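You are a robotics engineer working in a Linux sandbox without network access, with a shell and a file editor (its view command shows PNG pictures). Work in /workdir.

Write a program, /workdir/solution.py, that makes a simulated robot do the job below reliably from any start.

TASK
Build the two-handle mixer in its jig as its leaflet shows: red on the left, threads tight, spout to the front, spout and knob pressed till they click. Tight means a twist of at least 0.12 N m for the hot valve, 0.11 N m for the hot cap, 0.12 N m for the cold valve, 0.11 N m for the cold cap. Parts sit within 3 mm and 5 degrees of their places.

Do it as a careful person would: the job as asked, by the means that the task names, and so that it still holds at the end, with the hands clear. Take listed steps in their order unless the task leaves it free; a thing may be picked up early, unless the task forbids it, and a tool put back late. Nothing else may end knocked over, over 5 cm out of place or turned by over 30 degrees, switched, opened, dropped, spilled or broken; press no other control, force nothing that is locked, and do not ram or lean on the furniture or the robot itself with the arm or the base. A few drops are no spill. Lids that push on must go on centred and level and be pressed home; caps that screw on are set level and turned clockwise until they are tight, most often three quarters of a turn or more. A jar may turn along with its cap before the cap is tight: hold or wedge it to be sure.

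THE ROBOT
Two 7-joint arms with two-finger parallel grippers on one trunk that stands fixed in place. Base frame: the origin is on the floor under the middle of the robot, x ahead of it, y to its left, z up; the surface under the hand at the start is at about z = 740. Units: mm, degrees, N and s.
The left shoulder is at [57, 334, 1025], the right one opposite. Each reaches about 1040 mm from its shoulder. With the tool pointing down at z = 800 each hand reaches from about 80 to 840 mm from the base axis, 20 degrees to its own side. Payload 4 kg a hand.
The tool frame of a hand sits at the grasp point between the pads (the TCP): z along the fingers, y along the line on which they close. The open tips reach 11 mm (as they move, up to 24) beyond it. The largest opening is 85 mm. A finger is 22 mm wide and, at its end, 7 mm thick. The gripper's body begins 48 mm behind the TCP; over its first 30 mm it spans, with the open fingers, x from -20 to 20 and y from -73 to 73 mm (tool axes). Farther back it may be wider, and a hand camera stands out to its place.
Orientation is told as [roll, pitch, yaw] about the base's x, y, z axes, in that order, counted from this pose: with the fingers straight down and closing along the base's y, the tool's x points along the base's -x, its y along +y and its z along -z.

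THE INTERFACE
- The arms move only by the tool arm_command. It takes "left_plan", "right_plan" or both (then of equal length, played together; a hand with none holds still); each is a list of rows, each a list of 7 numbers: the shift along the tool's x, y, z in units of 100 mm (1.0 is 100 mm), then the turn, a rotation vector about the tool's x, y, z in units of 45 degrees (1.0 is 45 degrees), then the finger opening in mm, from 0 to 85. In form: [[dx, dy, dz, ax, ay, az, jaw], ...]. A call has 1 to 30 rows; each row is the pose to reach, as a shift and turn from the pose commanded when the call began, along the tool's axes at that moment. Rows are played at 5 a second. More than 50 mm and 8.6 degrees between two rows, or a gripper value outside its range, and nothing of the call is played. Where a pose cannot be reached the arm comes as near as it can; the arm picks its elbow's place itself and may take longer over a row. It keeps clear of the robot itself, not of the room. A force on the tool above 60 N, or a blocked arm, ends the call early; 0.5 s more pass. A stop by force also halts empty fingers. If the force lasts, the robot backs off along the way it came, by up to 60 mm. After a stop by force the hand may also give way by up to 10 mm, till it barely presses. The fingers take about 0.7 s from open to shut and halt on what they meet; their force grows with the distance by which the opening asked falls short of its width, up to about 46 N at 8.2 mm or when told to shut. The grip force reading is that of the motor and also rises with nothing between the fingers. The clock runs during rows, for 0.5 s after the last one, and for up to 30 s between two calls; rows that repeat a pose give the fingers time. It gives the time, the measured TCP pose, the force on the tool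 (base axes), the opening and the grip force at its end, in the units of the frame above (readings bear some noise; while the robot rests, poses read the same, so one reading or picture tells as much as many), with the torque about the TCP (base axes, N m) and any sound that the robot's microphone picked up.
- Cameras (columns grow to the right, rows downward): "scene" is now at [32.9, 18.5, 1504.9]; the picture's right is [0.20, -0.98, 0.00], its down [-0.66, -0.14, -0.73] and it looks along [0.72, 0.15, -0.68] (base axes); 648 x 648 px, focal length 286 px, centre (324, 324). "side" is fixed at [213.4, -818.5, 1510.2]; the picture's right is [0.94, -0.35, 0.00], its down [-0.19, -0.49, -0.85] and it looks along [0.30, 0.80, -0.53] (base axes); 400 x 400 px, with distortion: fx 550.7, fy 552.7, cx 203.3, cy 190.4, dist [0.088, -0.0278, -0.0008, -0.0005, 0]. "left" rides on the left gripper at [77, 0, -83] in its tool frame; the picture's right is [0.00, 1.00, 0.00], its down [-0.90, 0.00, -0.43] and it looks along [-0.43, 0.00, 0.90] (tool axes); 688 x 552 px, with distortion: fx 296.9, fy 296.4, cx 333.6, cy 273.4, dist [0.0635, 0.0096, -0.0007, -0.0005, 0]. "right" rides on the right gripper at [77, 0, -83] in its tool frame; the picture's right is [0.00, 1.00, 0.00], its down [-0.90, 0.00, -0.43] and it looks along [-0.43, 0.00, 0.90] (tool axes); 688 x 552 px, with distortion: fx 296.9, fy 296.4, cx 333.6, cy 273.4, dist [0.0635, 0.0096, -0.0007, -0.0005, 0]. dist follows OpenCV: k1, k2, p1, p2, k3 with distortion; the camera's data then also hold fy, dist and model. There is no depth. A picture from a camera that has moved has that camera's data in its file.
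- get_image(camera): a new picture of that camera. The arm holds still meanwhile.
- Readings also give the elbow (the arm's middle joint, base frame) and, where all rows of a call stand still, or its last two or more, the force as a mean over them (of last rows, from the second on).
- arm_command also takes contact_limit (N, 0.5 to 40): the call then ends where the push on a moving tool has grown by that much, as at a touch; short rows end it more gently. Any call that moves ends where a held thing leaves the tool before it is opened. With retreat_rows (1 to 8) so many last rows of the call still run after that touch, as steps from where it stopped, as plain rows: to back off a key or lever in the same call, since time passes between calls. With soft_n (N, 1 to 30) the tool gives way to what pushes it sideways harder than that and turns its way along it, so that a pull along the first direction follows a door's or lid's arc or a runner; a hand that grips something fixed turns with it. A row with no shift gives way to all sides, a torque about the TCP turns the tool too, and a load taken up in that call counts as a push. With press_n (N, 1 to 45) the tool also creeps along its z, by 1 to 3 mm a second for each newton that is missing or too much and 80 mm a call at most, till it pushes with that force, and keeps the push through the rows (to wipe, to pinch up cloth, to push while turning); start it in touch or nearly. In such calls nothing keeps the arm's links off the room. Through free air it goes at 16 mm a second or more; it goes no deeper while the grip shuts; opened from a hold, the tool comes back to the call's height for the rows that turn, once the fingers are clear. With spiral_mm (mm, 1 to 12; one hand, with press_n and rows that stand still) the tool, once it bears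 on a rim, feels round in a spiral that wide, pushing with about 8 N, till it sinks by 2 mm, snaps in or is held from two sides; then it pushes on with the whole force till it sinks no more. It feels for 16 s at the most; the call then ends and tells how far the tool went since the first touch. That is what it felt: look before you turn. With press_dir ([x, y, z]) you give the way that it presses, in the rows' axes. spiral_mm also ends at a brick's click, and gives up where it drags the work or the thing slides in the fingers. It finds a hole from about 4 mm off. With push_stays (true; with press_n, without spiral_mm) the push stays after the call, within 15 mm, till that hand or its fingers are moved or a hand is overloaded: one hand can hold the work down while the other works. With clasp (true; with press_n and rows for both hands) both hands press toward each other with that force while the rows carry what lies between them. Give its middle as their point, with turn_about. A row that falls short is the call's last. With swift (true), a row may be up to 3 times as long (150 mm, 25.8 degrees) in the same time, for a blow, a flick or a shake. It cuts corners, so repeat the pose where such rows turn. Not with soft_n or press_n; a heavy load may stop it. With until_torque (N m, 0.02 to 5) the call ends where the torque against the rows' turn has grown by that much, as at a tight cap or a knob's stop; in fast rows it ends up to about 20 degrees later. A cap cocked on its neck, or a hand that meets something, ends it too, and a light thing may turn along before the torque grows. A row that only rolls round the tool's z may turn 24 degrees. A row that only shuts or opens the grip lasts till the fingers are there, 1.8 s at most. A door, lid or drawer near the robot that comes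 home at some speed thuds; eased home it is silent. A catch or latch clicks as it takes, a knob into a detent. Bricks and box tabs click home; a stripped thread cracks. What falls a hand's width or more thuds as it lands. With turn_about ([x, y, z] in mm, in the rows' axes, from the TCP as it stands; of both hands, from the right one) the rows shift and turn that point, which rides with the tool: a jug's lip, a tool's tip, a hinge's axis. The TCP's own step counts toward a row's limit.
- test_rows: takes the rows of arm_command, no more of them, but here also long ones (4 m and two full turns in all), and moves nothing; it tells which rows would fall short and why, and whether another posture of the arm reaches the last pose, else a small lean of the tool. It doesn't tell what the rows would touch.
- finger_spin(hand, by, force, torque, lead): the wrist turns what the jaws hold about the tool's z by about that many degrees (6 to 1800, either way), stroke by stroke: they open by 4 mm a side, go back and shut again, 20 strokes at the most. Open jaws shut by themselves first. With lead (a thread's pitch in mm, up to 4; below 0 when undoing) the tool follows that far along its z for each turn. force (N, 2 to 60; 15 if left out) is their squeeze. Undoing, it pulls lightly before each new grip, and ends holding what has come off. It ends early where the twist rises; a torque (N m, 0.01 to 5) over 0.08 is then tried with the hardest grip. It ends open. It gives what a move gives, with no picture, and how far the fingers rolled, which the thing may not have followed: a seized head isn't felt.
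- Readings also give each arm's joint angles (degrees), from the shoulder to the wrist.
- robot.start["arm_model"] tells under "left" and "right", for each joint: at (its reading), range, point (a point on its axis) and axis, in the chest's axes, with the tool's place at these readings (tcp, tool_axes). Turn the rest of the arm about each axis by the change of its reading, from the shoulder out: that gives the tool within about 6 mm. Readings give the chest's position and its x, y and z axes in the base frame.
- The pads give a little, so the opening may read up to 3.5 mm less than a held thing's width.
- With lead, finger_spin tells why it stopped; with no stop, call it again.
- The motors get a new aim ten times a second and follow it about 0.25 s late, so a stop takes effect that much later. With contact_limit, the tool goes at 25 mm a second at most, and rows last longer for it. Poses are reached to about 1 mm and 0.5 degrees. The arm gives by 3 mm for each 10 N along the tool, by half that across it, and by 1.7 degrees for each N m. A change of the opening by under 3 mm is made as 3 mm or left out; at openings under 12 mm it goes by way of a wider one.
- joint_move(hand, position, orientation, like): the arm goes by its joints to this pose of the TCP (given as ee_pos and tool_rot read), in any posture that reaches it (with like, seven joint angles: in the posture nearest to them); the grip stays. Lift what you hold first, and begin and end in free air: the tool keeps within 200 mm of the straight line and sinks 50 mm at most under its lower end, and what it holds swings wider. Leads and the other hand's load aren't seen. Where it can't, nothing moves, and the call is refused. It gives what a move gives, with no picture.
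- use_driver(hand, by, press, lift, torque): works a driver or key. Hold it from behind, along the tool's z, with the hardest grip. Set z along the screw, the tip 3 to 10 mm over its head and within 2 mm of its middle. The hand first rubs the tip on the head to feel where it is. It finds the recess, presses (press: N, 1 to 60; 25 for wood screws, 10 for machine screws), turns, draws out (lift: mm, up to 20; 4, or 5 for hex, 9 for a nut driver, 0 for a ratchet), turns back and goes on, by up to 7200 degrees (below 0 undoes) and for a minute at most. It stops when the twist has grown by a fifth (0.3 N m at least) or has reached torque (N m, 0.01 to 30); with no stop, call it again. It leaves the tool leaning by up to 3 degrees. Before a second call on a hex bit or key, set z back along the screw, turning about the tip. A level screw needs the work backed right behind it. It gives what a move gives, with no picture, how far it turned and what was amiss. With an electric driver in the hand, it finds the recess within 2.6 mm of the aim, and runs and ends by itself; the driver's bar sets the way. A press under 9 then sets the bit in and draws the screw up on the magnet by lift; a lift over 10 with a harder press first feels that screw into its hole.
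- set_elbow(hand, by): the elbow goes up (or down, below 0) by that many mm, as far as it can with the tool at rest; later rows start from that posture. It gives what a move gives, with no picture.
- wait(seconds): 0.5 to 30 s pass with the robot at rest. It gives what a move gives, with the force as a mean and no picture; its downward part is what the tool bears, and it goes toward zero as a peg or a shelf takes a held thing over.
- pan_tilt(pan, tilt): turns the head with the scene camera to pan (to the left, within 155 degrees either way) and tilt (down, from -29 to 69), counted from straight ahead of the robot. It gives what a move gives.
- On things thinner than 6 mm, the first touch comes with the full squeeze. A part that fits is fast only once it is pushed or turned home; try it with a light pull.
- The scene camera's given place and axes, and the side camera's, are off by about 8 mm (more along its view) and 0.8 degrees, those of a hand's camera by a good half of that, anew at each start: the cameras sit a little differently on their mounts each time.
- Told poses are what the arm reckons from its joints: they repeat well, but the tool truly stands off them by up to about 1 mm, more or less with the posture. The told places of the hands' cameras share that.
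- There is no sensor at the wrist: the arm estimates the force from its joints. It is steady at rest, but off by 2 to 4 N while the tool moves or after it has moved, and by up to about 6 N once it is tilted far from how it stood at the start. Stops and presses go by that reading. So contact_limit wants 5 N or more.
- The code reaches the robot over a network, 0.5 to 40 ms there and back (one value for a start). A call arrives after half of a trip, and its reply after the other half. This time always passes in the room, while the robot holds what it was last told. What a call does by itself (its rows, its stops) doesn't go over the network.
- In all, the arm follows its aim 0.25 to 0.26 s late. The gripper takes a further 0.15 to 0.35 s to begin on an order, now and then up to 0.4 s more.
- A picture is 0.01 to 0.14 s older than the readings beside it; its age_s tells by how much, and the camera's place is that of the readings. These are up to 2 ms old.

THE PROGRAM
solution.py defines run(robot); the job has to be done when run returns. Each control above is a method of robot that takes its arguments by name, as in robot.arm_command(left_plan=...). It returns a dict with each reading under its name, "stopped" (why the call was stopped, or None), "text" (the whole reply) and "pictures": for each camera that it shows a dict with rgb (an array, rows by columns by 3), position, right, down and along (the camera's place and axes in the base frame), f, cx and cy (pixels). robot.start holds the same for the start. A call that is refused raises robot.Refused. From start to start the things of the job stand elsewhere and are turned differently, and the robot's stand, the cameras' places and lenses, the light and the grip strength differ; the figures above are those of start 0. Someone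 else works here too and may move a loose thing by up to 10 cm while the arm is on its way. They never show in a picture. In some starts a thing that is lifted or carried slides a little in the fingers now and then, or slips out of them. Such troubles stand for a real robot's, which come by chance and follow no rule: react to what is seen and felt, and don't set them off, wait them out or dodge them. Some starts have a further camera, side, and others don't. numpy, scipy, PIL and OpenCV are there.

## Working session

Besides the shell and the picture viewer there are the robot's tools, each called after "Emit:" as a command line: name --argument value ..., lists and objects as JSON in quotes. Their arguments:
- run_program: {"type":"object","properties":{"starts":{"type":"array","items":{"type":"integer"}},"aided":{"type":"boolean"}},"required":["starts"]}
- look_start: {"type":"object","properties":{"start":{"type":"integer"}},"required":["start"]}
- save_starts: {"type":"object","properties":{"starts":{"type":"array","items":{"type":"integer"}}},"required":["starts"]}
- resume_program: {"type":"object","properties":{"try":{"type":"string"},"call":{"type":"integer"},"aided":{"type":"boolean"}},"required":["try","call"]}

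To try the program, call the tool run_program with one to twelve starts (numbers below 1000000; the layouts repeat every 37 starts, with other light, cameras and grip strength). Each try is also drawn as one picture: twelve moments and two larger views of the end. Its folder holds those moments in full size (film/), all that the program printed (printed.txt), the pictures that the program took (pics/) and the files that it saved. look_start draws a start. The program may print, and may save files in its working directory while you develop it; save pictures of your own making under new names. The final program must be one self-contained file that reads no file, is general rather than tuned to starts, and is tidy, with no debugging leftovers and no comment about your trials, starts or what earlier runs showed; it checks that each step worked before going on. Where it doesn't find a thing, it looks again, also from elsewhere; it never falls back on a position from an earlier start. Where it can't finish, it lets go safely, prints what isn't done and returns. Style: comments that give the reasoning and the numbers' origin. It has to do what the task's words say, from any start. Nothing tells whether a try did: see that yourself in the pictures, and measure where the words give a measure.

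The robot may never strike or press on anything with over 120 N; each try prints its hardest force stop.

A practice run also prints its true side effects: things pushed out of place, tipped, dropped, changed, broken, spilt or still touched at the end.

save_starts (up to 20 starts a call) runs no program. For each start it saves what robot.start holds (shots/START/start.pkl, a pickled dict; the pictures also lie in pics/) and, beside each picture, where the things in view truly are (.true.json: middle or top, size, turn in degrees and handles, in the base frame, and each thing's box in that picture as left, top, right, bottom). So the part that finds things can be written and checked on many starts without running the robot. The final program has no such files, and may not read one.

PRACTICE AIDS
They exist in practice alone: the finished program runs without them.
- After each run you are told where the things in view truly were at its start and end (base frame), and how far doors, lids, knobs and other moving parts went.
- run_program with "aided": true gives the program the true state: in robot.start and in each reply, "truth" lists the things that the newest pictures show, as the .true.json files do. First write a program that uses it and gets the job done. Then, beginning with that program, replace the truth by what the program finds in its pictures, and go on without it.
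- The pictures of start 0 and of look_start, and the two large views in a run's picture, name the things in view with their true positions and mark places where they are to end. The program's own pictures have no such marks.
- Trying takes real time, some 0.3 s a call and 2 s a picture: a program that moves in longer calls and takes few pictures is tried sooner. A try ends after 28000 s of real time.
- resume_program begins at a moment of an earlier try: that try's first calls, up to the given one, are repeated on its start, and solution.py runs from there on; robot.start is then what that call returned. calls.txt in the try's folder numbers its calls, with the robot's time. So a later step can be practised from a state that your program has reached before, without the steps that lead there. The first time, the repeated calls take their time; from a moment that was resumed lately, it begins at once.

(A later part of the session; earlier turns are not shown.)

```bash
cd /workdir; cat src/d_scene.py src/e_search.py
```

```text
# ------------------------------------------------------------------------------------------
# What stands where, and how near the hand may come to it.
# ------------------------------------------------------------------------------------------
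AMPLE = 15.0  # a clearance beyond this is no better
HIGHEST_WAY = 1030.0  # keeps the wrist under the shelf, which hangs at z = 1390


def find_board(view):
    """The work frame from the head's picture, to about 15 mm, or None. The board is the one
    large thing on the table that is bluer than the grey room (blue to red: 1.45 times)."""
    cell = 5.0
    ratio = (view.rgb[..., 2] + 3.0) / (view.rgb[..., 0] + 3.0)
    blue = np.pad((ratio > 1.25 * np.median(ratio))[1:-1, 1:-1], 1)  # nothing beyond the border
    grid = np.stack(np.meshgrid(np.arange(200, 1150, cell), np.arange(-800, 800, cell), [0.0],
                                indexing="ij"), -1)[:, :, 0]
    size = ((BOARD_HIGH - BOARD_LOW) / cell).astype(int)
    best, work = 0.7, None  # the parts on it hide up to a fifth of it
    for yaw in range(-30, 31):
        plane = shifted(z=TABLE_TOP + BOARD_THICKNESS) @ turned(Z, yaw)
        votes = view.sample(blue, view.project(apply(plane, grid))).astype(float)
        share = ndimage.gaussian_filter(ndimage.uniform_filter(votes, size, mode="constant"), 2)
        if share.max() > best:
            middle = grid[np.unravel_index(share.argmax(), share.shape)]
            best, work = share.max(), plane @ shifted(*middle[:2] - (BOARD_LOW + BOARD_HIGH) / 2)
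    return work


class Scene:
    def __init__(self, work):
        self.work = work
        self.loose = []  # in the base frame
        # Till the tall spout is found, it is taken to point every way from its stand.
        self.keep_out = [Thing("spout", work @ shifted(*SPOUT_STAND) @ turned(Z, turn))
                         for turn in range(0, 360, 45)]
        # In the work frame, so that they go along if the board slides:
        self.board = Thing("board", np.eye(4), BOARD)
        self.fixtures = {name: Thing(name, np.eye(4), shape) for name, shape in FIXTURES.items()}
        self.mounted = {}
        # What has failed in the present step: parts that a closer look didn't bear out, and poses
        # of the hand.
        self.mirages, self.tried = [], []

    def placed(self, *things):
        return [thing.at(self.work @ thing.pose) for thing in things]

    @property
    def fixed(self):
        return self.placed(*self.fixtures.values(), *self.mounted.values())

    def things(self, but=None):
        return [thing for thing in self.fixed + self.loose if not but or thing.tag is not but.tag]

    def obstacles(self, but=None):
        if any(thing.kind == "spout" for thing in self.loose):
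            self.keep_out = []
        clouds = [thing.cloud for thing in self.things(but) + self.keep_out]
        return np.vstack(clouds + [apply(self.work, LEAFLET)])

    def staleness(self, tool):
        """A cost on poses like those that have failed, so that a new attempt differs."""
        return sum(1.5 * np.exp(-(np.abs((tool - old) @ [*CAMERA_IN_TOOL, 1]).max() / 30) ** 2)
                   for old in self.tried)

    def floor(self, points, margin=0.0):
        """The height of the board or of the table under the points."""
        xy = apply(inv(self.work), points)[..., :2]
        on_board = ((xy > BOARD_LOW - margin) & (xy < BOARD_HIGH + margin)).all(-1)
        return self.work[2, 3] - BOARD_THICKNESS * ~on_board


CORNERS = np.array(list(itertools.product((0, 1), repeat=3)))


def box_corners(boxes):
    return boxes[:, CORNERS, (0, 1, 2)].reshape(-1, 3)


def hand_clearance(tool, boxes, points):
    """The least distance from the hand to the points, up to AMPLE."""
    local = tool[:3, :3].T @ points.T - (tool[:3, 3] @ tool[:3, :3])[:, None]
    local[1] = np.abs(local[1])
    least = AMPLE
    for low, high in boxes:
        near = local[:, (local[2] > low[2] - least) & (local[2] < high[2] + least)
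                     & (local[0] > low[0] - least) & (local[0] < high[0] + least)]
        outside = np.maximum(low[:, None] - near, near - high[:, None]).clip(0)
        least = np.sqrt((outside * outside).sum(0).min(initial=least ** 2))
    return least


def floor_clearance(scene, tool, boxes):
    corners = apply(tool, box_corners(both_halves(boxes)))
    return (corners[:, 2] - scene.floor(corners, margin=8)).min()


def room_gauge(arm, scene, load):
    """A function that tells how much room the hand and its load have at a pose. The floor counts
    half, to pass over small parts that have been moved. load: in the tool's frame."""
    points = scene.obstacles()
    boxes, nearest = hand_boxes(max(arm.jaw, arm.gap)), cKDTree(points)

    def room(tool):
        least = min(hand_clearance(tool, boxes, points), floor_clearance(scene, tool, boxes) / 2)
        if load:
            cloud = apply(tool, load.cloud)
            least = min(least, (cloud[:, 2].min() - scene.work[2, 3]) / 2,
                        nearest.query(cloud, distance_upper_bound=AMPLE)[0].min())
        return least

    return room


def route(arm, scene, goal, load, margin):
    """Stops on the lowest way up, across and down to the goal that has this much room, or None."""
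    start, room = arm.aim, room_gauge(arm, scene, load)
    limits = [(apply(end, [CAMERA_IN_TOOL, Z]), room(end)) for end in (start, goal)]

    def clear(tool):
        """Near its ends, the way needs only about as much room as they have themselves."""
        return room(tool) > min(margin, *(
            there - 3 + np.abs(apply(tool, [CAMERA_IN_TOOL, Z]) - ends).max() / 10
            for ends, there in limits))

    def passable(*legs):
        return all(clear(arm.within_reach(pose)) for leg in legs for pose in arm.way(*leg, 12))

    def out_from(end):
        """The end itself, or a pose farther back if the hand is under something there."""
        outs = (backed_off(end, back) for back in (0, 40, 80))
        return next((out for out in outs if passable((out, raised(out, 100)), (end, out))), end)

    first, last = out_from(start), out_from(goal)
    for height in np.arange(min(first[2, 3], last[2, 3], HIGHEST_WAY - 1), HIGHEST_WAY, 15):
        up, over = (arm.within_reach(raised(end, max(height - end[2, 3], 0)))
                    for end in (first, last))
        if passable((up, over), (first, up), (over, last)):
            return [start, first, up, over, last, goal]
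    return None


def travel(arm, scene, goal, load=None):
    """Go to the goal, 12 mm clear of everything or, where it is narrow, 4 mm."""
    stops = route(arm, scene, goal, load, 12) or route(arm, scene, goal, load, 4)
    if not stops:
        raise Trouble(f"no clear way for the {arm.name} hand")
    arm.sweep([pose for a, b in itertools.pairwise(stops) if np.abs(a - b).max() > 1e-6
               for pose in arm.way(a, b, 30 if load else ROW_SHIFT)])


def viewpoints(arms, scene, point, distance, count, subject=None):
    """Up to count poses of one arm that aim at the point from well different directions.
    The camera sees the tool's axis from 50 mm beyond the TCP on, between the open fingers."""
    points, boxes = scene.obstacles(), hand_boxes(OPEN)
    screens = scene.things(subject) if subject else []
    options = []
    for arm in arms:
        back = unit((arm.shoulder - point) * [1, 1, 0])
        for lean, around in [(0, 0), (15, 0)] + list(itertools.product((25, 40), (-50, 0, 50))):
            tip = lean * np.cross(Z, apply(turned(Z, around), back))
            for roll in range(-135, 136, 45):
                for farther in (0, 40, 80, 120)[:4 if subject else 1]:
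                    tool = backed_off(tool_pose(point, heading(-back) + roll, tip), distance + farther)
                    cost = arm.effort(tool) + lean / 40 + np.linalg.norm(point - arm.shoulder) / 100
                    if (cost < np.inf and hand_clearance(tool, boxes, points) >= AMPLE
                            and floor_clearance(scene, tool, boxes) > AMPLE):
                        eye = apply(tool, CAMERA_IN_TOOL)
                        cost += farther / 50 + scene.staleness(tool)
                        if subject:
                            cost += 8 * screened(subject.sample, eye, screens).mean()
                        options.append((cost, arm, tool, unit(eye - point)))
                        break
    chosen = []
    while options and len(chosen) < count:
        chosen.append(min(options, key=lambda option: option[0] + sum(
            3 * np.exp(-(angle(option[3], other[3]) / 30) ** 2) for other in chosen)))
        options = [option for option in options
                   if option[1] is chosen[0][1] and option is not chosen[-1]]
    return [(arm, tool) for _, arm, tool, _ in chosen]


def calibrate(arm, scene, views):
    """Fit the camera's place on the hand, and the board's place on the table, to the fixtures
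    in the views. Returns how well the ports fit in the end."""
    work = scene.work
    board = apply(work, np.mgrid[-80:160:10, -300:300:10, :1].reshape(3, -1).T)
    arm.board_colour = np.median(np.vstack(
        [view.sample(view.rgb, view.project(board[view.shows(board)])) for view in views]), 0)
    spread = np.array([3, 3, 6, 0.5, 0.5, 0.5, 20, 20, 2])

    def frame(x):
        return work @ shifted(*x[6:8]) @ turned(Z, x[8])

    def mount(x):
        return shifted(*x[:3]) @ turned(x[3:6])

    def to_camera(x, view):
        return inv(view.told @ mount(x)) @ frame(x)

    def update(x):
        arm.mount, scene.work = mount(x), frame(x)
        return scene.work

    def misses(x):
        return np.r_[x / spread, np.ravel([view.pixels(apply(to_camera(x, view), point)) - seen
                                           for view, point, seen in sightings]) / 2]

    # The small round fixtures, each sought by itself, bring the fit near; all edges finish it.
    x = np.zeros(len(spread))
    for reach in (40, 14):
        sightings = []
        for view, mark in itertools.product(views, scene.fixed[:6]):
            if view.shows(mark.centre, 20):
                (score,), (pose,) = slide(mark.shape, mark.pose[None], [view], reach)
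                if score > 0.2:
                    sightings.append((view, mark.shape.centre, view.project(mark.at(pose).centre)))
        x = least_squares(misses, x, loss="soft_l1", x_scale=spread).x
        update(x)
    solve(scene.fixtures.values(), views, to_camera, x, spread, (4, 3, 3, 2, 1.5, 1.5), update,
          scene.fixed + scene.keep_out)
    arm.mount_doubt = 2.0
    return min(agreement(port, views, scene.fixed) for port in scene.fixed[:2])


def track(scene, views, load=()):
    """Refit the work frame: the board is loose, and the arm's reckoning errs with its posture."""
    work = scene.work
    centred = [thing for thing in scene.mounted.values() if thing.kind.endswith(("valve", "cap"))]

    def frame(x):
        return work @ shifted(*x[:2]) @ turned(Z, x[2])

    x = solve([*scene.fixtures.values(), *centred], views,
              lambda x, view: inv(view.camera) @ frame(x), np.zeros(3), (1, 1, 0.05),
              (5, 3, 2, 1.5), frame, scene.things() + list(load))
    scene.work = frame(x)


# ------------------------------------------------------------------------------------------
# Finding the parts.
# ------------------------------------------------------------------------------------------
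CELL = 20.0
# The turn about its axis after which a part looks the same; the round ones aren't listed.
PERIOD = {"hot valve": 60, "cold valve": 60, "handle": 90, "spout": 360}
# How each part can lie on a level top, as turns from upright. Ring and handles are the
# same both ways up.
UPRIGHT, ON_SIDE, UPSIDE_DOWN = np.eye(4), turned(Y, 90), turned(Y, 180)
LIES = {
    "hot valve": [UPRIGHT, ON_SIDE],
    "cold valve": [UPRIGHT, ON_SIDE],
    "shroud": [UPRIGHT, turned(Y, 95), UPSIDE_DOWN],
    "handle": [UPRIGHT, ON_SIDE @ turned(Z, 45)],
    "hot cap": [UPRIGHT, ON_SIDE, UPSIDE_DOWN],
    "cold cap": [UPRIGHT, ON_SIDE, UPSIDE_DOWN],
    "lying rod": [turned(Y, 88)],
    "knob": [UPRIGHT, ON_SIDE, UPSIDE_DOWN],
    "ring": [UPRIGHT, ON_SIDE],
    "stem": [turned(Y, 80), turned(Y, 93), turned(Y, 103)],
}
# Where a part stands if it is in its holder; the spout's weight tips it by the holder's play.
STANDS = {"hot valve": (0, HOT_HOLDER), "cold valve": (0, COLD_HOLDER), "rod": (0, ROD_STAND),
          "spout": (3, SPOUT_STAND)}
# A ring that falls on a cap slides down to the handle's arms.
PERCHES = {"ring": [shifted(0, y, 111.5) for y in (PORT_Y, -PORT_Y)]}
LIKELY = 0.25  # a part scores 0.35 to 0.8 at its true pose, and under 0.25 on clutter


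def spins(kind, period):
    """Turns about z so close together that no point of the part moves by more than 6 mm."""
    count = int(period / min(20, np.degrees(6 / SHAPES[kind].radius))) + 1
    return np.array([turned(Z, period * k / count) for k in range(count)])


@cache
def attitudes(kind, tip=(0, 0, 0)):
    """The part in all its lies and headings and then tipped by a rotation vector, with its
    centre over the origin and its lowest point at z = 0."""
    shape = SHAPES[kind]
    poses = np.array([turned(tip) @ spin @ lie @ shifted(*-shape.centre) for lie in LIES[kind]
                      for spin in spins(kind, PERIOD.get(kind, 0) if abs(lie[2, 2]) > 0.9 else 360)])
    poses[:, 2, 3] = -(poses[:, 2, :3] @ shape.cloud.T).min(1)
    return poses


def on_body(x, y):
    return (abs(x) < 25) & (abs(y) < 85)


def lying_at(kind, x, y, reach):
    """A trial of the ways in which the part may rest at this place of the work frame: on the
    board, the body or the table, or leaning on the board's edge or a peg. A fallen spout's bend
    may lean on anything, but its stem lies about level, so that is what is sought."""
    kind = {"spout": "stem", "rod": "lying rod"}.get(kind, kind)
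    inside = np.r_[(x, y) - BOARD_LOW, BOARD_HIGH - (x, y)]
    outward = np.array([-X, -Y, X, Y])[inside.argmin()]
    options = [(PLATE_TOP * on_body(x, y), (0, 0, 0))] * bool(inside.min() > -CELL)
    options += [(-BOARD_THICKNESS, (0, 0, 0))] * bool(inside.min() < CELL)
    if abs(inside.min()) < SHAPES[kind].radius + CELL / 2 and kind != "stem":
        options += [(-BOARD_THICKNESS, tuple(tip * np.cross(Z, outward))) for tip in (12, 24, 36)]
    if kind == "handle" and np.hypot(x - PEG_X, abs(y) - PEG_Y) < 2 * CELL:
        options += [(0, tuple(apply(turned(Z, side), 28 * X))) for side in range(0, 360, 45)]
    poses = np.concatenate([shifted(x, y, z) @ attitudes(kind, tip) for z, tip in options])
    return kind, poses, reach


def views_of(points, views, known, count):
    """The views that show most of the points, from near by and from different sides."""
    middle, costs = points.mean(0), {}
    for view in views:
        if view.shows(points).mean() > 0.5:
            lost = view.hidden(points, known).mean()
            if lost < 0.5:
                costs[view] = np.linalg.norm(view.camera[:3, 3] - middle) + 600 * lost
    rays, chosen = {view: view.camera[:3, 3] - middle for view in costs}, []
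    while costs and len(chosen) < count:
        chosen.append(min(costs, key=lambda view: costs[view] + sum(
            150 * np.exp(-(angle(rays[view], rays[other]) / 20) ** 2) for other in chosen)))
        del costs[chosen[-1]]
    return chosen


def busy_cells(scene, views, known):
    """A grid over the table, in the work frame, and where something unknown may lie: where most
    views show it, and on the body, whose own edges would hide it."""
    grid = np.moveaxis(np.mgrid[-400:201:CELL, -600:601:CELL, 5:6], 0, -1)[:, :, 0]
    points = apply(scene.work, grid.reshape(-1, 3))
    strange = np.full((len(views), len(points)), np.inf)
    for row, view in zip(strange, views):
        seen = (~view.hidden(points, known)
                & (np.linalg.norm(points - view.camera[:3, 3], axis=1) < 480))
        row[seen] = view.strangeness(known + scene.placed(scene.board), points[seen])
    count = np.isfinite(strange).sum(0)
    most = np.sort(strange, 0)[count // 3, np.arange(len(points))]  # a third may be in shadow
    busy = ((count > 1) & (most > 0.4)).reshape(grid.shape[:2])
    return grid, busy | on_body(grid[..., 0], grid[..., 1])


def plausibility(thing, scene):
    """Parts neither float nor sink into the table, and more often stand upright than not."""
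    cloud = thing.cloud
    floor = scene.floor(cloud, margin=-2)
    gap = (cloud[:, 2] - floor).min()
    if gap > 3:
        gap = min(gap, cKDTree(scene.obstacles(thing)).query(cloud)[0].min() - 1.5)
    return np.exp(-(gap / 6) ** 2) * (1.1 if tilt(thing.pose) < 50 else 1.0)


def distinctness(thing, scene, views):
    """The edges of board, table and leaflet match any straight outline, and they match it just
    as well farther along. Returns the share of the agreement that belongs to this one place."""
    others, steps = scene.things(), 1.4 * thing.shape.radius * scene.work[:3, :2].T
    beside = max(np.mean([agreement(thing.at(shifted(*way * step) @ thing.pose), views, others)
                          for way in (1, -1)]) for step in steps)
    return 1 - beside / max(agreement(thing, views, others), beside, 0.01)


def spout_on(stem, views, known):
    """The spout that goes with a stem, of which only the brass spigot is sure."""
    swings = [turned_about(15 * Z, (a, b, 0)) for a in range(-16, 17, 4) for b in range(-16, 17, 4)]
    poses = (stem.pose @ np.array(swings)[:, None] @ spins("spout", 360)).reshape(-1, 4, 4)
    scores, poses = slide(SHAPES["spout"], poses, views, 2)
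    return best_fit(Thing("spout", None), poses[np.argsort(-scores)[:20]], views, known,
                    spread=(3, 3, 3, 8, 8, 8))


def candidates(kind, trials, views, scene):
    """The part fitted to the few places where it matches best, with its score there. A trial is
    the name of a shape, its poses round one place of the work frame, and how far to slide them."""
    known, rough = scene.things(), []

    def rating(thing, near):
        return (likeness(thing, near, known) * plausibility(thing, scene)
                * distinctness(thing, scene, near))

    for name, poses, reach in trials:
        shape, poses = SHAPES[name], scene.work @ poses
        near = views_of(np.vstack([apply(pose, shape.sample[k::8]) for k, pose in enumerate(
            poses[np.linspace(0, len(poses) - 1, 8).astype(int)])]), views, known, 3)
        if len(near) > 1:
            scores, poses = slide(shape, poses, near, reach)
            rough += [(scores[k], Thing(kind, poses[k], shape), near) for k in np.argsort(-scores)[:3]]
    tried, found = [], []
    for score, thing, near in sorted(rough, key=lambda entry: -entry[0]):
        close = [other for other in tried if np.linalg.norm(other.centre - thing.centre) < 15]
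        if score > 0.1 and len(tried) < (4 if kind == "spout" else 24) and len(close) < 3:
            tried.append(thing)
            near = views_of(thing.sample, views, known, 4) or near
            thing = refine(thing, near, known, (3, 3, 2, 8, 8, 8))
            if thing.shape is SHAPES["stem"]:
                thing = spout_on(thing, near, known)
            elif thing.shape is SHAPES["lying rod"]:  # only its ends tell where along it lies
                ways = (thing.pose, thing.pose @ turned_about(thing.shape.centre, X, 180))
                thing = best_fit(thing, [way @ shifted(z=slid) for way in ways for slid in range(-9, 10)],
                                 near, known, spread=(2, 2, 2, 2, 2, 2), reaches=(2, 1.5))
            found.append((rating(thing, near), thing, near))
    # A part that fits only so-so may be propped up on something.
    found.sort(key=lambda entry: -entry[0])
    for score, thing, near in found[:2]:
        for _ in range(2 * (0.1 < score < 0.45)):
            tipped = [raised(turned_about(thing.centre, apply(turned(Z, side), X), 14) @ thing.pose, 2)
                      for side in range(0, 360, 45)]
            fit = best_fit(thing, tipped, near, known, spread=(3, 3, 3, 8, 8, 8))
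            score, thing = max((score, thing), (rating(fit, near), fit), key=lambda pair: pair[0])
        found.append((score, thing, near))
    return [(score, thing) for score, thing, _ in found]


def overlap(a, b):
    """The share of the smaller thing that lies in or right at the other."""
    small, large = sorted((a, b), key=lambda thing: len(thing.shape.cloud))
    return (cKDTree(large.cloud).query(small.cloud, distance_upper_bound=3)[0] < 3).mean()


def search(kinds, scene, views):
    """Add to the scene what the views show of these parts."""
    missing = list(kinds)

    def doubt(thing):
        """The body's chrome suggests parts that aren't there, and they seldom stay on it."""
        return 1.5 * on_body(*apply(inv(scene.work), thing.centre)[:2]) + sum(
            other.kind == thing.kind and np.linalg.norm(other.centre - thing.centre) < 25
            for other in scene.mirages)

    def adopt(trials, enough):
        found = [(score * 0.7 ** doubt(thing), thing) for kind in trials
                 for score, thing in candidates(kind, trials[kind], views, scene)]
        for score, thing in sorted(found, key=lambda pair: -pair[0]):
            parts = scene.loose + scene.placed(*scene.mounted.values())
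            if (score > enough and thing.kind in missing
                    and all(overlap(thing, other) < 0.2 for other in parts)):
                scene.loose.append(thing)
                missing.remove(thing.kind)

    def places(kind):
        near = ndimage.maximum_filter(busy, 1 + 2 * int(SHAPES[kind].radius / 2 / CELL))
        return ([lying_at(kind, x, y, CELL / 2) for x, y, _ in grid[near]]
                + [(kind, pose[None], 6) for pose in PERCHES.get(kind, [])])

    adopt({kind: [(kind, shifted(*place) @ turned(Z, start) @ spins(kind, 30) @ turned(Y, droop), 2)
                   for start in range(0, PERIOD.get(kind, 30), 30)]
           for kind, (droop, place) in STANDS.items() if kind in missing}, 0.75 * LIKELY)
    grid, busy = busy_cells(scene, views, scene.things())
    adopt({kind: places(kind) for kind in missing}, LIKELY)


def settled(part, scene):
    """A part that seems to lean by a few degrees, the error of its fit, stands flat: leaning on
    the board's edge or on a peg, it would lean by 12 or more. A rod lies on its foot and collar."""
    axis = part.pose[:3, 2] * np.sign(part.pose[2, 2])
    if part.shape is SHAPES["lying rod"]:
        seen = apply(part.pose, [0 * Z, 83 * Z])
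        drops = seen[:, 2] - scene.floor(seen) - (2.5, 5)
        foot, collar = seen - np.outer(drops * (drops < 8), Z)
        level = turned_about(foot, rotation_vector(swing(part.pose[:3, 2], collar - foot)))
        return part.at(level @ shifted(*foot - seen[0]) @ part.pose)
    if part.kind in ("rod", "spout") or angle(axis, Z) > 7:
        return part
    return part.at(turned_about(part.centre, rotation_vector(swing(axis, Z))) @ part.pose)


def relocate(part, scene, views):
    """The part as close views show it, if it is still about where it was; else None."""
    x, y, _ = apply(inv(scene.work), part.centre)
    scene.loose.remove(part)
    trials = [(part.kind, inv(scene.work) @ part.pose[None], 4), lying_at(part.kind, x, y, 6)]
    score, found = max(candidates(part.kind, trials, views, scene), key=lambda pair: pair[0],
                       default=(0, None))
    if score > 0.8 * LIKELY:
        scene.loose.append(settled(found, scene))
        return scene.loose[-1]
    scene.mirages.append(part)
    return None


def best_fit(thing, poses, views, others, most=4, **how):
    """The thing refined from whichever of the most promising poses ends best."""
    poses = sorted(poses, key=lambda pose: -agreement(thing.at(pose), views, others))[:most]
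    fits = [refine(thing.at(pose), views, others, **how) for pose in poses]
    return max(fits, key=lambda fit: agreement(fit, views, others))
```

```bash
cd /workdir; cat src/f_plan.py src/g_steps.py
```

```text
# ------------------------------------------------------------------------------------------
# Choosing how to take a part. The pads always close across its axis; the hand may come in along
# that axis or at a slant to it. A slant brings far places within reach, and it stands a lying
# part up: the hand leans one way to take it and the other way to set it down.
# ------------------------------------------------------------------------------------------
class Grip(NamedTuple):
    narrow: float        # the part's width between the pads, from
    wide: float          # to
    low: float           # the stretch of its axis that the pads may cover, from
    high: float          # to
    slant: float = 180   # the most that the hand may slant from that axis
    play: float = 10     # how much wider the fingers open
    cost: float = 0
    centred: float = 20  # at a smaller slant the part is held in the middle of the pads' width


VALVE_GRIP = Grip(22, 25.4, 14, 30, play=8)  # across the flats, or the corners if it lies
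HANDLE_GRIP = Grip(30, 41, 4, 12, slant=15, play=7)  # between its arms
CAP_GRIP = Grip(24, 24, 2, 12)
GRIPS = {
    "hot valve": [VALVE_GRIP],
    "cold valve": [VALVE_GRIP],
    "shroud": [Grip(38.5, 41.5, 17, 31)],
    "handle": [HANDLE_GRIP],
    "hot cap": [CAP_GRIP],
    "cold cap": [CAP_GRIP],
    "rod": [Grip(10, 10, 80, 86, slant=75), Grip(5, 5, 55, 69, play=14, cost=0.5)],
    "knob": [Grip(15, 15, 3, 15)],
    "ring": [Grip(42, 42, 4, 14, play=8)],
    "spout": [Grip(18, 18, 60, 80, play=14), Grip(18, 18, 85, 105, play=14)],
}
SLANTS = [0, 5, -5, 15, -15, *range(10, 181, 10), *range(-170, 0, 10)]
APPROACH, LIFT = 40.0, 35.0  # LIFT frees a part from the deepest holder


@cache
def grasps(grip, slant):
    """Tool poses in a part's frame that close along its y axis, with their costs, best first.
    A grasp is good if the grip's stretch lies 4 mm or more inside the pads' edges."""
    line, tip = np.linspace(grip.low * Z, grip.high * Z, 9), tip_reach(grip.narrow)
    found = []
    for depth, aside in itertools.product(np.arange(1, 14, 1.5), (0, -3, 3, -6, 6, -8, 8)):
        tool = (shifted(*line[4]) @ turned(Y, slant) @ FINGERS_DOWN
                @ shifted(aside, 0, depth - tip))
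        x, _, z = apply(inv(tool), line).T
        hold = np.clip(np.minimum(PAD_HALF_WIDTH - abs(x), tip - z) / 4, 0, 1).mean()
        if hold > 0.35 and abs(slant) <= grip.slant and not (aside and abs(slant) < grip.centred):
            found.append((grip.cost + 3 * (1 - hold) + abs(aside) / 30, tool))
    return sorted(found, key=lambda pair: pair[0])


@cache
def gripping_hand(grip):
    """The open hand and the shut pads, whose tips reach farthest."""
    return np.vstack([hand_boxes(grip.wide + grip.play), hand_boxes(grip.narrow)[:1]])


def gripping_frames(part):
    """The part's frame, turned about its axis to each way in which the pads can close on it."""
    if part.kind == "handle":
        return spun(part.pose, range(45, 360, 90))
    if "valve" in part.kind and tilt(part.pose) < 45:
        return spun(part.pose, range(30, 360, 60))
    level = heading(part.pose[2, :3])  # at this turn the y axis is level
    return spun(part.pose, level + np.arange(0, 360, 10))


@cache
def pinches(kind):
    """Places where the pads could close on a part, usual or not: pairs of opposite points of its
    surface, as their middle, their direction and their distance."""
    shape, found = SHAPES[kind], []
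    total = np.cumsum(shape.areas)
    for k in np.searchsorted(total, np.linspace(0, total[-1], 122)[1:-1]):
        point, normal = shape.points[k], shape.normals[k]
        deep = (point - shape.points) @ normal
        aside = np.linalg.norm(shape.points - point + deep[:, None] * normal, axis=1)
        width = deep[(aside < 2.5) & (shape.normals @ normal < -0.9) & (deep < 45)].max(initial=0)
        if width > 4:
            found.append((point - width / 2 * normal, normal, round(width)))
    return found


def way_out(scene, part):
    """The shift that frees a part with the least rubbing: straight up, unless it has fallen under
    something."""
    if tilt(part.pose) < 30:
        return LIFT * Z
    nearest, cloud = cKDTree(scene.obstacles(part)), part.cloud
    ways = [Z] + [apply(turned(Z, side) @ turned(Y, slope), Z)
                  for slope in (40, 75) for side in range(0, 360, 30)]

    def rubbing(way):
        points = np.vstack([cloud + k * way for k in range(5, 61, 5)])
        return (nearest.query(points, distance_upper_bound=3)[0] < 3).sum() - 10 * way[2]

    return LIFT * min(ways, key=rubbing)


def strain(arm, tool, rise):
    """How awkward the pose is, with the moves straight up and straight back from it."""
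    lean = angle(tool[:3, 2], -Z)
    if lean > 92:
        return np.inf
    effort = max(map(arm.effort, (tool, raised(tool, rise), backed_off(tool, APPROACH))))
    return effort + (lean / 50) ** 2 + abs(tool[1, 3] - arm.shoulder[1]) / 1000


def crowding(scene, points, tool, grip, rise):
    """A cost that grows as the hand, open or shut, comes near the floor or the points, at this
    pose or on the way straight up from it."""
    boxes = gripping_hand(grip)
    floor, room = floor_clearance(scene, tool, boxes), AMPLE
    for height in np.arange(0, rise, 25):
        if floor > 0.8 and room > 1:
            room = min(room, hand_clearance(raised(tool, height), boxes, points))
    return 1 / floor + 4 / room + scene.staleness(tool) if floor > 0.8 and room > 1 else np.inf


def spares(part, tool, grip):
    """Whether the hand comes in and shuts without touching the part anywhere but in the grip."""
    cloud, wide_open = part.cloud, hand_boxes(grip.wide + grip.play)
    checks = [(0, hand_boxes(grip.wide + 2), 0.3), (0, wide_open, 1), (20, wide_open, 1),
              (0, wide_open[4:], 8), (APPROACH, wide_open[4:], 8)]
    return all(hand_clearance(backed_off(tool, back), boxes, cloud) > least
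               for back, boxes, least in checks)


class Berths:
    """Places where a part may be set down: frames with their z axis along the part's, each with
    a cost. rise is how far above them the way down begins. With front, it matters where the
    part's x axis ends up."""

    def __init__(self, frames, costs, rise, front=None):
        self.frames, self.rise, self.front = frames, rise, front
        self.costs = np.broadcast_to(costs, len(frames))

    def misfit(self, pose):
        return 0 if self.front is None else (angle(pose[:3, 0], self.front) / 40) ** 2

    def ranked(self, arm, grasp):
        """The reachable frames with their costs, cheapest first. The camera should look down on
        the work, since it guides the last millimetres."""
        found = []
        for frame, cost in zip(self.frames, self.costs):
            tool = frame @ grasp
            cost += strain(arm, tool, self.rise)
            if cost < np.inf:
                glance = angle(apply(tool, CAMERA_IN_TOOL) - tool[:3, 3], Z)
                found.append((cost + max(glance - 55, 0) / 30, frame))
        return sorted(found, key=lambda pair: pair[0])


def usable(ranked, extra_cost, slack):
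    """The ranked frames with their extra cost added, but for those that can't be near the best."""
    found, best = [], np.inf
    for cost, frame in ranked:
        if cost < best + slack:
            cost += extra_cost(frame)
            best = min(best, cost)
            found += [(cost, frame)] * bool(cost < np.inf)
    return found


class Plan(NamedTuple):
    cost: float
    arm: Arm
    grip: Grip
    grasp: np.ndarray  # the tool in either of the next two frames
    take: np.ndarray
    put: np.ndarray


def plan_move(arms, scene, part, berths):
    """The easiest way for one of the arms to bring the part to one of the berths, or None."""
    points = scene.obstacles(part)
    here = points[np.linalg.norm(points - part.centre, axis=1) < 300]
    there = points[cKDTree([frame[:3, 3] for frame in berths.frames]).query(points)[0] < 300]
    frames, options = gripping_frames(part), []
    for arm, grip, slant in itertools.product(arms, GRIPS[part.kind], SLANTS):
        for _, grasp in grasps(grip, slant)[:1]:
            takes = sorted(((strain(arm, frame @ grasp, LIFT)
                             + angle(frame[:3, :3] @ grasp[:3, 0], arm.pose[:3, 0]) / 400, frame)
                            for frame in frames), key=lambda pair: pair[0])
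            puts = takes[0][0] < np.inf and berths.ranked(arm, grasp)
            if puts:
                options.append((takes[0][0] + puts[0][0], arm, grip, slant, takes, puts))
    # Clearances take long to reckon, so the search ends with the first few good plans.
    plans, slack = [], 3 * (berths.front is not None)
    for bound, arm, grip, slant, takes, puts in sorted(options, key=lambda option: option[0]):
        found = []
        for grasp_cost, grasp in grasps(grip, slant):
            if len(found) == 3 or any(bound + grasp_cost + 0.5 > plan.cost for plan in plans):
                break

            def taking(frame):
                cost = crowding(scene, here, frame @ grasp, grip, LIFT)
                return cost if cost < np.inf and spares(part, frame @ grasp, grip) else np.inf

            good_takes = usable(takes, taking, slack)
            good_puts = good_takes and usable(
                puts, lambda frame: crowding(scene, there, frame @ grasp, grip, berths.rise), slack)
            pairs = [Plan(grasp_cost + take_cost + put_cost
                          + berths.misfit(put @ inv(take) @ part.pose), arm, grip, grasp, take, put)
                     for (take_cost, take), (put_cost, put) in itertools.product(good_takes, good_puts)]
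            found += sorted(pairs, key=lambda plan: plan.cost)[:1]
        plans += sorted(found, key=lambda plan: plan.cost)[:1]
        if len(plans) == 5:
            break
    return min(plans, key=lambda plan: plan.cost, default=None)


def plan_fetch(arms, scene, part, spots, skew):
    """The easiest way to bring a part out of an awkward place to one of the spots, just as it
    lies and by any pinch, or None. The pads may close askew by some degrees and swing it round."""
    points, cloud = scene.obstacles(part), part.cloud
    here = points[np.linalg.norm(points - part.centre, axis=1) < 350]
    options, middle = [], cloud.mean(0)
    for point, across, width in pinches(part.kind):
        point, across = apply(part.pose, point), part.pose[:3, :3] @ across
        slope = np.degrees(np.arcsin(np.clip(across[2], -1, 1)))
        slope *= abs(slope) > 15  # friction makes up for that much
        grip = Grip(width, width + 1 + abs(skew) // 3, -2, 2, centred=0)
        lacking = max(scene.floor(point) + 4.7 - point[2], 0)  # the very tips have to nip a thin part
        cost = abs(slope) / 40 + np.linalg.norm(point - middle) / 30 + lacking
        for flip, slant in itertools.product((1, -1), (*range(-24, 25, 8), 32, -32, 45, -45, 60, -60)):
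            frame = (shifted(*point + lacking * Z) @ turned(Z, heading(flip * across) - 90 + skew)
                     @ turned(X, flip * slope))
            tool = frame @ grasps(grip, slant)[0][1]
            options += [(cost + strain(arm, tool, LIFT), arm, grip, slant, frame) for arm in arms]
    axis = part.pose[:3, 2] * np.copysign(1, part.pose[2, 2])
    tip = min(angle(axis, Z), 40) * (part.kind == "handle")  # so that it falls flat
    lie = turned(unit(np.cross(axis, Z)), tip) @ shifted(*-part.centre)
    lie = raised(lie, -apply(lie, cloud)[:, 2].min())
    carries = [shifted(*spot) @ turned(Z, turn) @ lie for spot in spots for turn in range(0, 360, 30)]
    plans = []
    for cost, arm, grip, slant, frame in sorted(options, key=lambda option: option[0]):
        if cost == np.inf or len(plans) == 12:
            break
        clear = (pair for pair in grasps(grip, slant)
                 if floor_clearance(scene, frame @ pair[1], gripping_hand(grip)) > 0.8)
        for grasp_cost, grasp in itertools.islice(clear, 0, 7, 3):
            tool = frame @ grasp
            take_cost = cost + grasp_cost + crowding(scene, here, tool, grip, LIFT)
            if take_cost < np.inf and spares(part, tool, grip):
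                ranked = sorted(((strain(arm, carry @ tool, LIFT), carry) for carry in carries),
                                key=lambda pair: pair[0])
                puts = usable(ranked, lambda carry: crowding(scene, points, carry @ tool, grip, LIFT), 0)
                plans += [Plan(take_cost + put_cost, arm, grip, grasp, frame, carry @ frame)
                          for put_cost, carry in puts[-1:]]
                break
    return min(plans, key=lambda plan: plan.cost, default=None)


# ------------------------------------------------------------------------------------------
# The leaflet's steps. Heights are those of a part's lower end above the board.
# ------------------------------------------------------------------------------------------
class Step(NamedTuple):
    name: str
    kind: str
    x: float
    y: float
    home: float          # its height in the end
    entry: float         # the top of what it goes into, onto or past
    proud: float = 0.0   # how far above home it comes to rest before it is screwed or pressed
    pitch: float = 0.0   # of its thread
    clicks: bool = False


ROD_FOOT = 39.5
STEPS = [
    Step("hot valve", "hot valve", 0, PORT_Y, 58, PORT_TOP, 4.5, 1.5),
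    Step("cold valve", "cold valve", 0, -PORT_Y, 58, PORT_TOP, 4.5, 1.5),
    Step("hot shroud", "shroud", 0, PORT_Y, PLATE_TOP, 125),
    Step("cold shroud", "shroud", 0, -PORT_Y, PLATE_TOP, 125),
    Step("hot handle", "handle", 0, PORT_Y, 96, 125),
    Step("cold handle", "handle", 0, -PORT_Y, 96, 125),
    Step("hot cap", "hot cap", 0, PORT_Y, 116, 125, 3.1, 1.0),
    Step("cold cap", "cold cap", 0, -PORT_Y, 116, 125, 3.1, 1.0),
    Step("rod", "rod", GUIDE_X, 0, ROD_FOOT, GUIDE_TOP),
    Step("knob", "knob", GUIDE_X, 0, 126, 134.5, 1.5, clicks=True),
    Step("ring", "ring", 0, 0, PLATE_TOP, 112),
    Step("spout", "spout", 0, 0, 59.5, HUB_TOP, 1.5, clicks=True),
]
ROD = next(step for step in STEPS if step.kind == "rod")
HOVER = 10.0  # above the entry
# The rod has play in its guide: it stands upright, or leans about this point by up to 2.5 degrees.
ROD_PIVOT, ROD_LEAN = np.array([GUIDE_X, 0, 51]), 2.5
SPOUT_TOP_GRIP = Grip(18, 18, 101, 125, slant=30, play=16)  # the pads reach into the bend


def seat_berths(step, scene):
    """The seat, in all the turns that the hand may have there. The handles' arms end square to
    the body. Ring and rod may slide down the last bit, as the fingers have little room there."""
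    seat = scene.work @ shifted(step.x, step.y, step.home + step.proud)
    turns = {"handle": range(45, 360, 90), "ring": range(0, 360, 5)}.get(step.kind, range(0, 360, 10))
    drops = {"ring": (0, 6, 12, 18), "rod": (0, 5, 10)}.get(step.kind, (0,))
    return Berths([frame for drop in drops for frame in spun(raised(seat, drop), turns)],
                  np.repeat(drops, len(turns)) / 10, step.entry + HOVER - step.home - step.proud,
                  -scene.work[:3, 0] if step.kind == "spout" else None)


def free_spots(scene, part):
    """The handiest point on the board with room for the part and the fingers, and another."""
    grid = np.mgrid[-80:121:20, -300:301:20, :1].reshape(3, -1).T
    edge = np.minimum(grid[:, :2] - BOARD_LOW, BOARD_HIGH - grid[:, :2]).min(1)
    spots = apply(scene.work, grid)
    room = np.minimum(cKDTree(scene.obstacles(part)[:, :2]).query(spots[:, :2])[0], edge + 15)
    cost = (np.maximum(part.shape.radius + 35 - room, 0) * 20 + 2 * grid[:, 0]
            + np.abs(spots[:, 1]))
    spots = spots[np.argsort(cost)]
    return spots[0], next(spot for spot in spots if np.linalg.norm(spot - spots[0]) > 120)


def rest_berths(scene, part):
    """Ways to set the part down at a free spot: upright if it stands so, else on its side."""
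    middle = shifted(z=-part.shape.centre[2])
    radius = part.shape.high[1]
    lies = [(shifted(z=radius) @ ON_SIDE @ turned(Z, turn) @ middle, 2) for turn in (0, 180)]
    if part.kind in ("shroud", "handle", "hot cap", "cold cap", "knob", "ring"):
        lies = lies * (part.kind != "handle") + [(UPRIGHT, 0)]
    options = [(shifted(*spot) @ turned(Z, turn) @ lie, cost + extra) for lie, cost in lies
               for extra, spot in enumerate(free_spots(scene, part)) for turn in range(0, 360, 30)]
    return Berths(*zip(*options), LIFT)


def plan_step(arms, scene, part, step, takers):
    """A plan by which one of the takers brings the part to its seat, and True; or else to where
    it can be taken better, and False. The plan is None if they can't get at the part."""
    seat = seat_berths(step, scene)
    plan = plan_move(takers, scene, part, seat)
    if plan:
        return plan, True
    rest = rest_berths(scene, part)
    for _ in range(0 if step.kind == "spout" else 5):  # the spout doesn't lie as it is put
        plan = plan_move(takers, scene, part, rest)
        if not plan:
            break
        if plan_move(arms, scene, part.at(plan.put @ inv(plan.take) @ part.pose), seat):
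            return plan, False
        rest.costs = rest.costs + [3 * (angle(frame[:3, 2], plan.put[:3, 2]) < 40)
                                   for frame in rest.frames]
    fetches = (plan_fetch(takers, scene, part, free_spots(scene, part), skew)
               for skew in (0, 25, -25, 45, -45))
    return next(filter(None, fetches), None), False


def plan_turning(arms, scene, part, grip, start_turns, multiple, most):
    """The arm, its grasp in the part's frame and the longest clockwise stroke that it can make,
    as a multiple of so many degrees. The stroke may begin at any of the start turns."""
    points = scene.obstacles(part)
    points = points[np.linalg.norm(points - part.centre, axis=1) < 250]
    part_points = points[np.linalg.norm(points - part.centre, axis=1) < 40]
    options = []
    for slant in (0, 5, -5, 10, -10, 15, -15, 20, -20, 30, -30):
        roomy = [(cost + crowding(scene, part_points, part.pose @ grasp, grip, 1), grasp)
                 for cost, grasp in grasps(grip, slant)]
        grasp_cost, grasp = min(roomy, key=lambda pair: pair[0])
        tools = np.array(spun(part.pose, range(0, 360, 10))) @ grasp
        free = np.array([crowding(scene, points, tool, grip, 1) < np.inf for tool in tools])
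        for arm in arms:
            efforts = np.array([max(arm.effort(tool), arm.effort(backed_off(tool, APPROACH)))
                                for tool in tools])
            for start in start_turns:
                order = (start // 10 - np.arange(most // 10 + 1)) % 36
                count = np.cumprod((free & (efforts < 1.1))[order]).sum()
                stroke = 10 * (count - 1) // multiple * multiple
                if stroke >= 30:
                    options.append((grasp_cost + efforts[order[:count]].mean() + abs(slant) / 20
                                    + 1.5 * most / stroke, arm, turned(Z, start) @ grasp, stroke))
    if not options:
        raise Trouble(f"the hands can't get at the {part.kind}")
    return min(options, key=lambda option: option[0])[1:]


def plan_knob_press(arms, scene, knob):
    """The arm, and its pose with a level face of the shut fingers on the knob's top: their ends
    or, where the arm is too short for that, their side."""
    top = apply(knob.pose, knob.shape.high[2] * Z)
    points, boxes, options = scene.obstacles(knob), hand_boxes(0), []
    for arm, side in itertools.product(arms, range(0, 360, 15)):
        tipped = 90 * np.cross(apply(turned(Z, side), X), Z)
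        for tool in (backed_off(tool_pose(top, side), tip_reach(0)),
                     tool_pose(top, side, tipped) @ shifted(PAD_HALF_WIDTH, 0, 8 - tip_reach(0))):
            room = max(hand_clearance(tool, boxes, points), 0.1)
            options.append((strain(arm, tool, LIFT) + 4 / room, arm, tool))
    cost, arm, tool = min(options, key=lambda option: option[0])
    if cost > 20:
        raise Trouble("the hands can't get at the knob")
    return arm, tool


def plan_spout_press(arms, scene, spout, poses):
    """The arm and its grasp on the top of the riser, good for the spout at both poses."""
    points, grip, options = scene.obstacles(spout), SPOUT_TOP_GRIP, []
    for slant, flip in itertools.product(range(-20, 21, 5), (0, 180)):
        flipped = ((cost, turned(Z, flip) @ grasp) for cost, grasp in grasps(grip, slant))
        good = (pair for pair in flipped if spares(spout.at(np.eye(4)), pair[1], grip))
        for (cost, grasp), arm in itertools.product(itertools.islice(good, 1), arms):
            cost += sum(strain(arm, pose @ grasp, 1) + crowding(scene, points, pose @ grasp, grip, 1)
                        for pose in poses)
            options.append((cost + abs(slant) / 10, arm, grasp))
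    cost, arm, grasp = min(options, key=lambda option: option[0])
    if cost == np.inf:
        raise Trouble("the hands can't get at the spout")
    return arm, grasp
```

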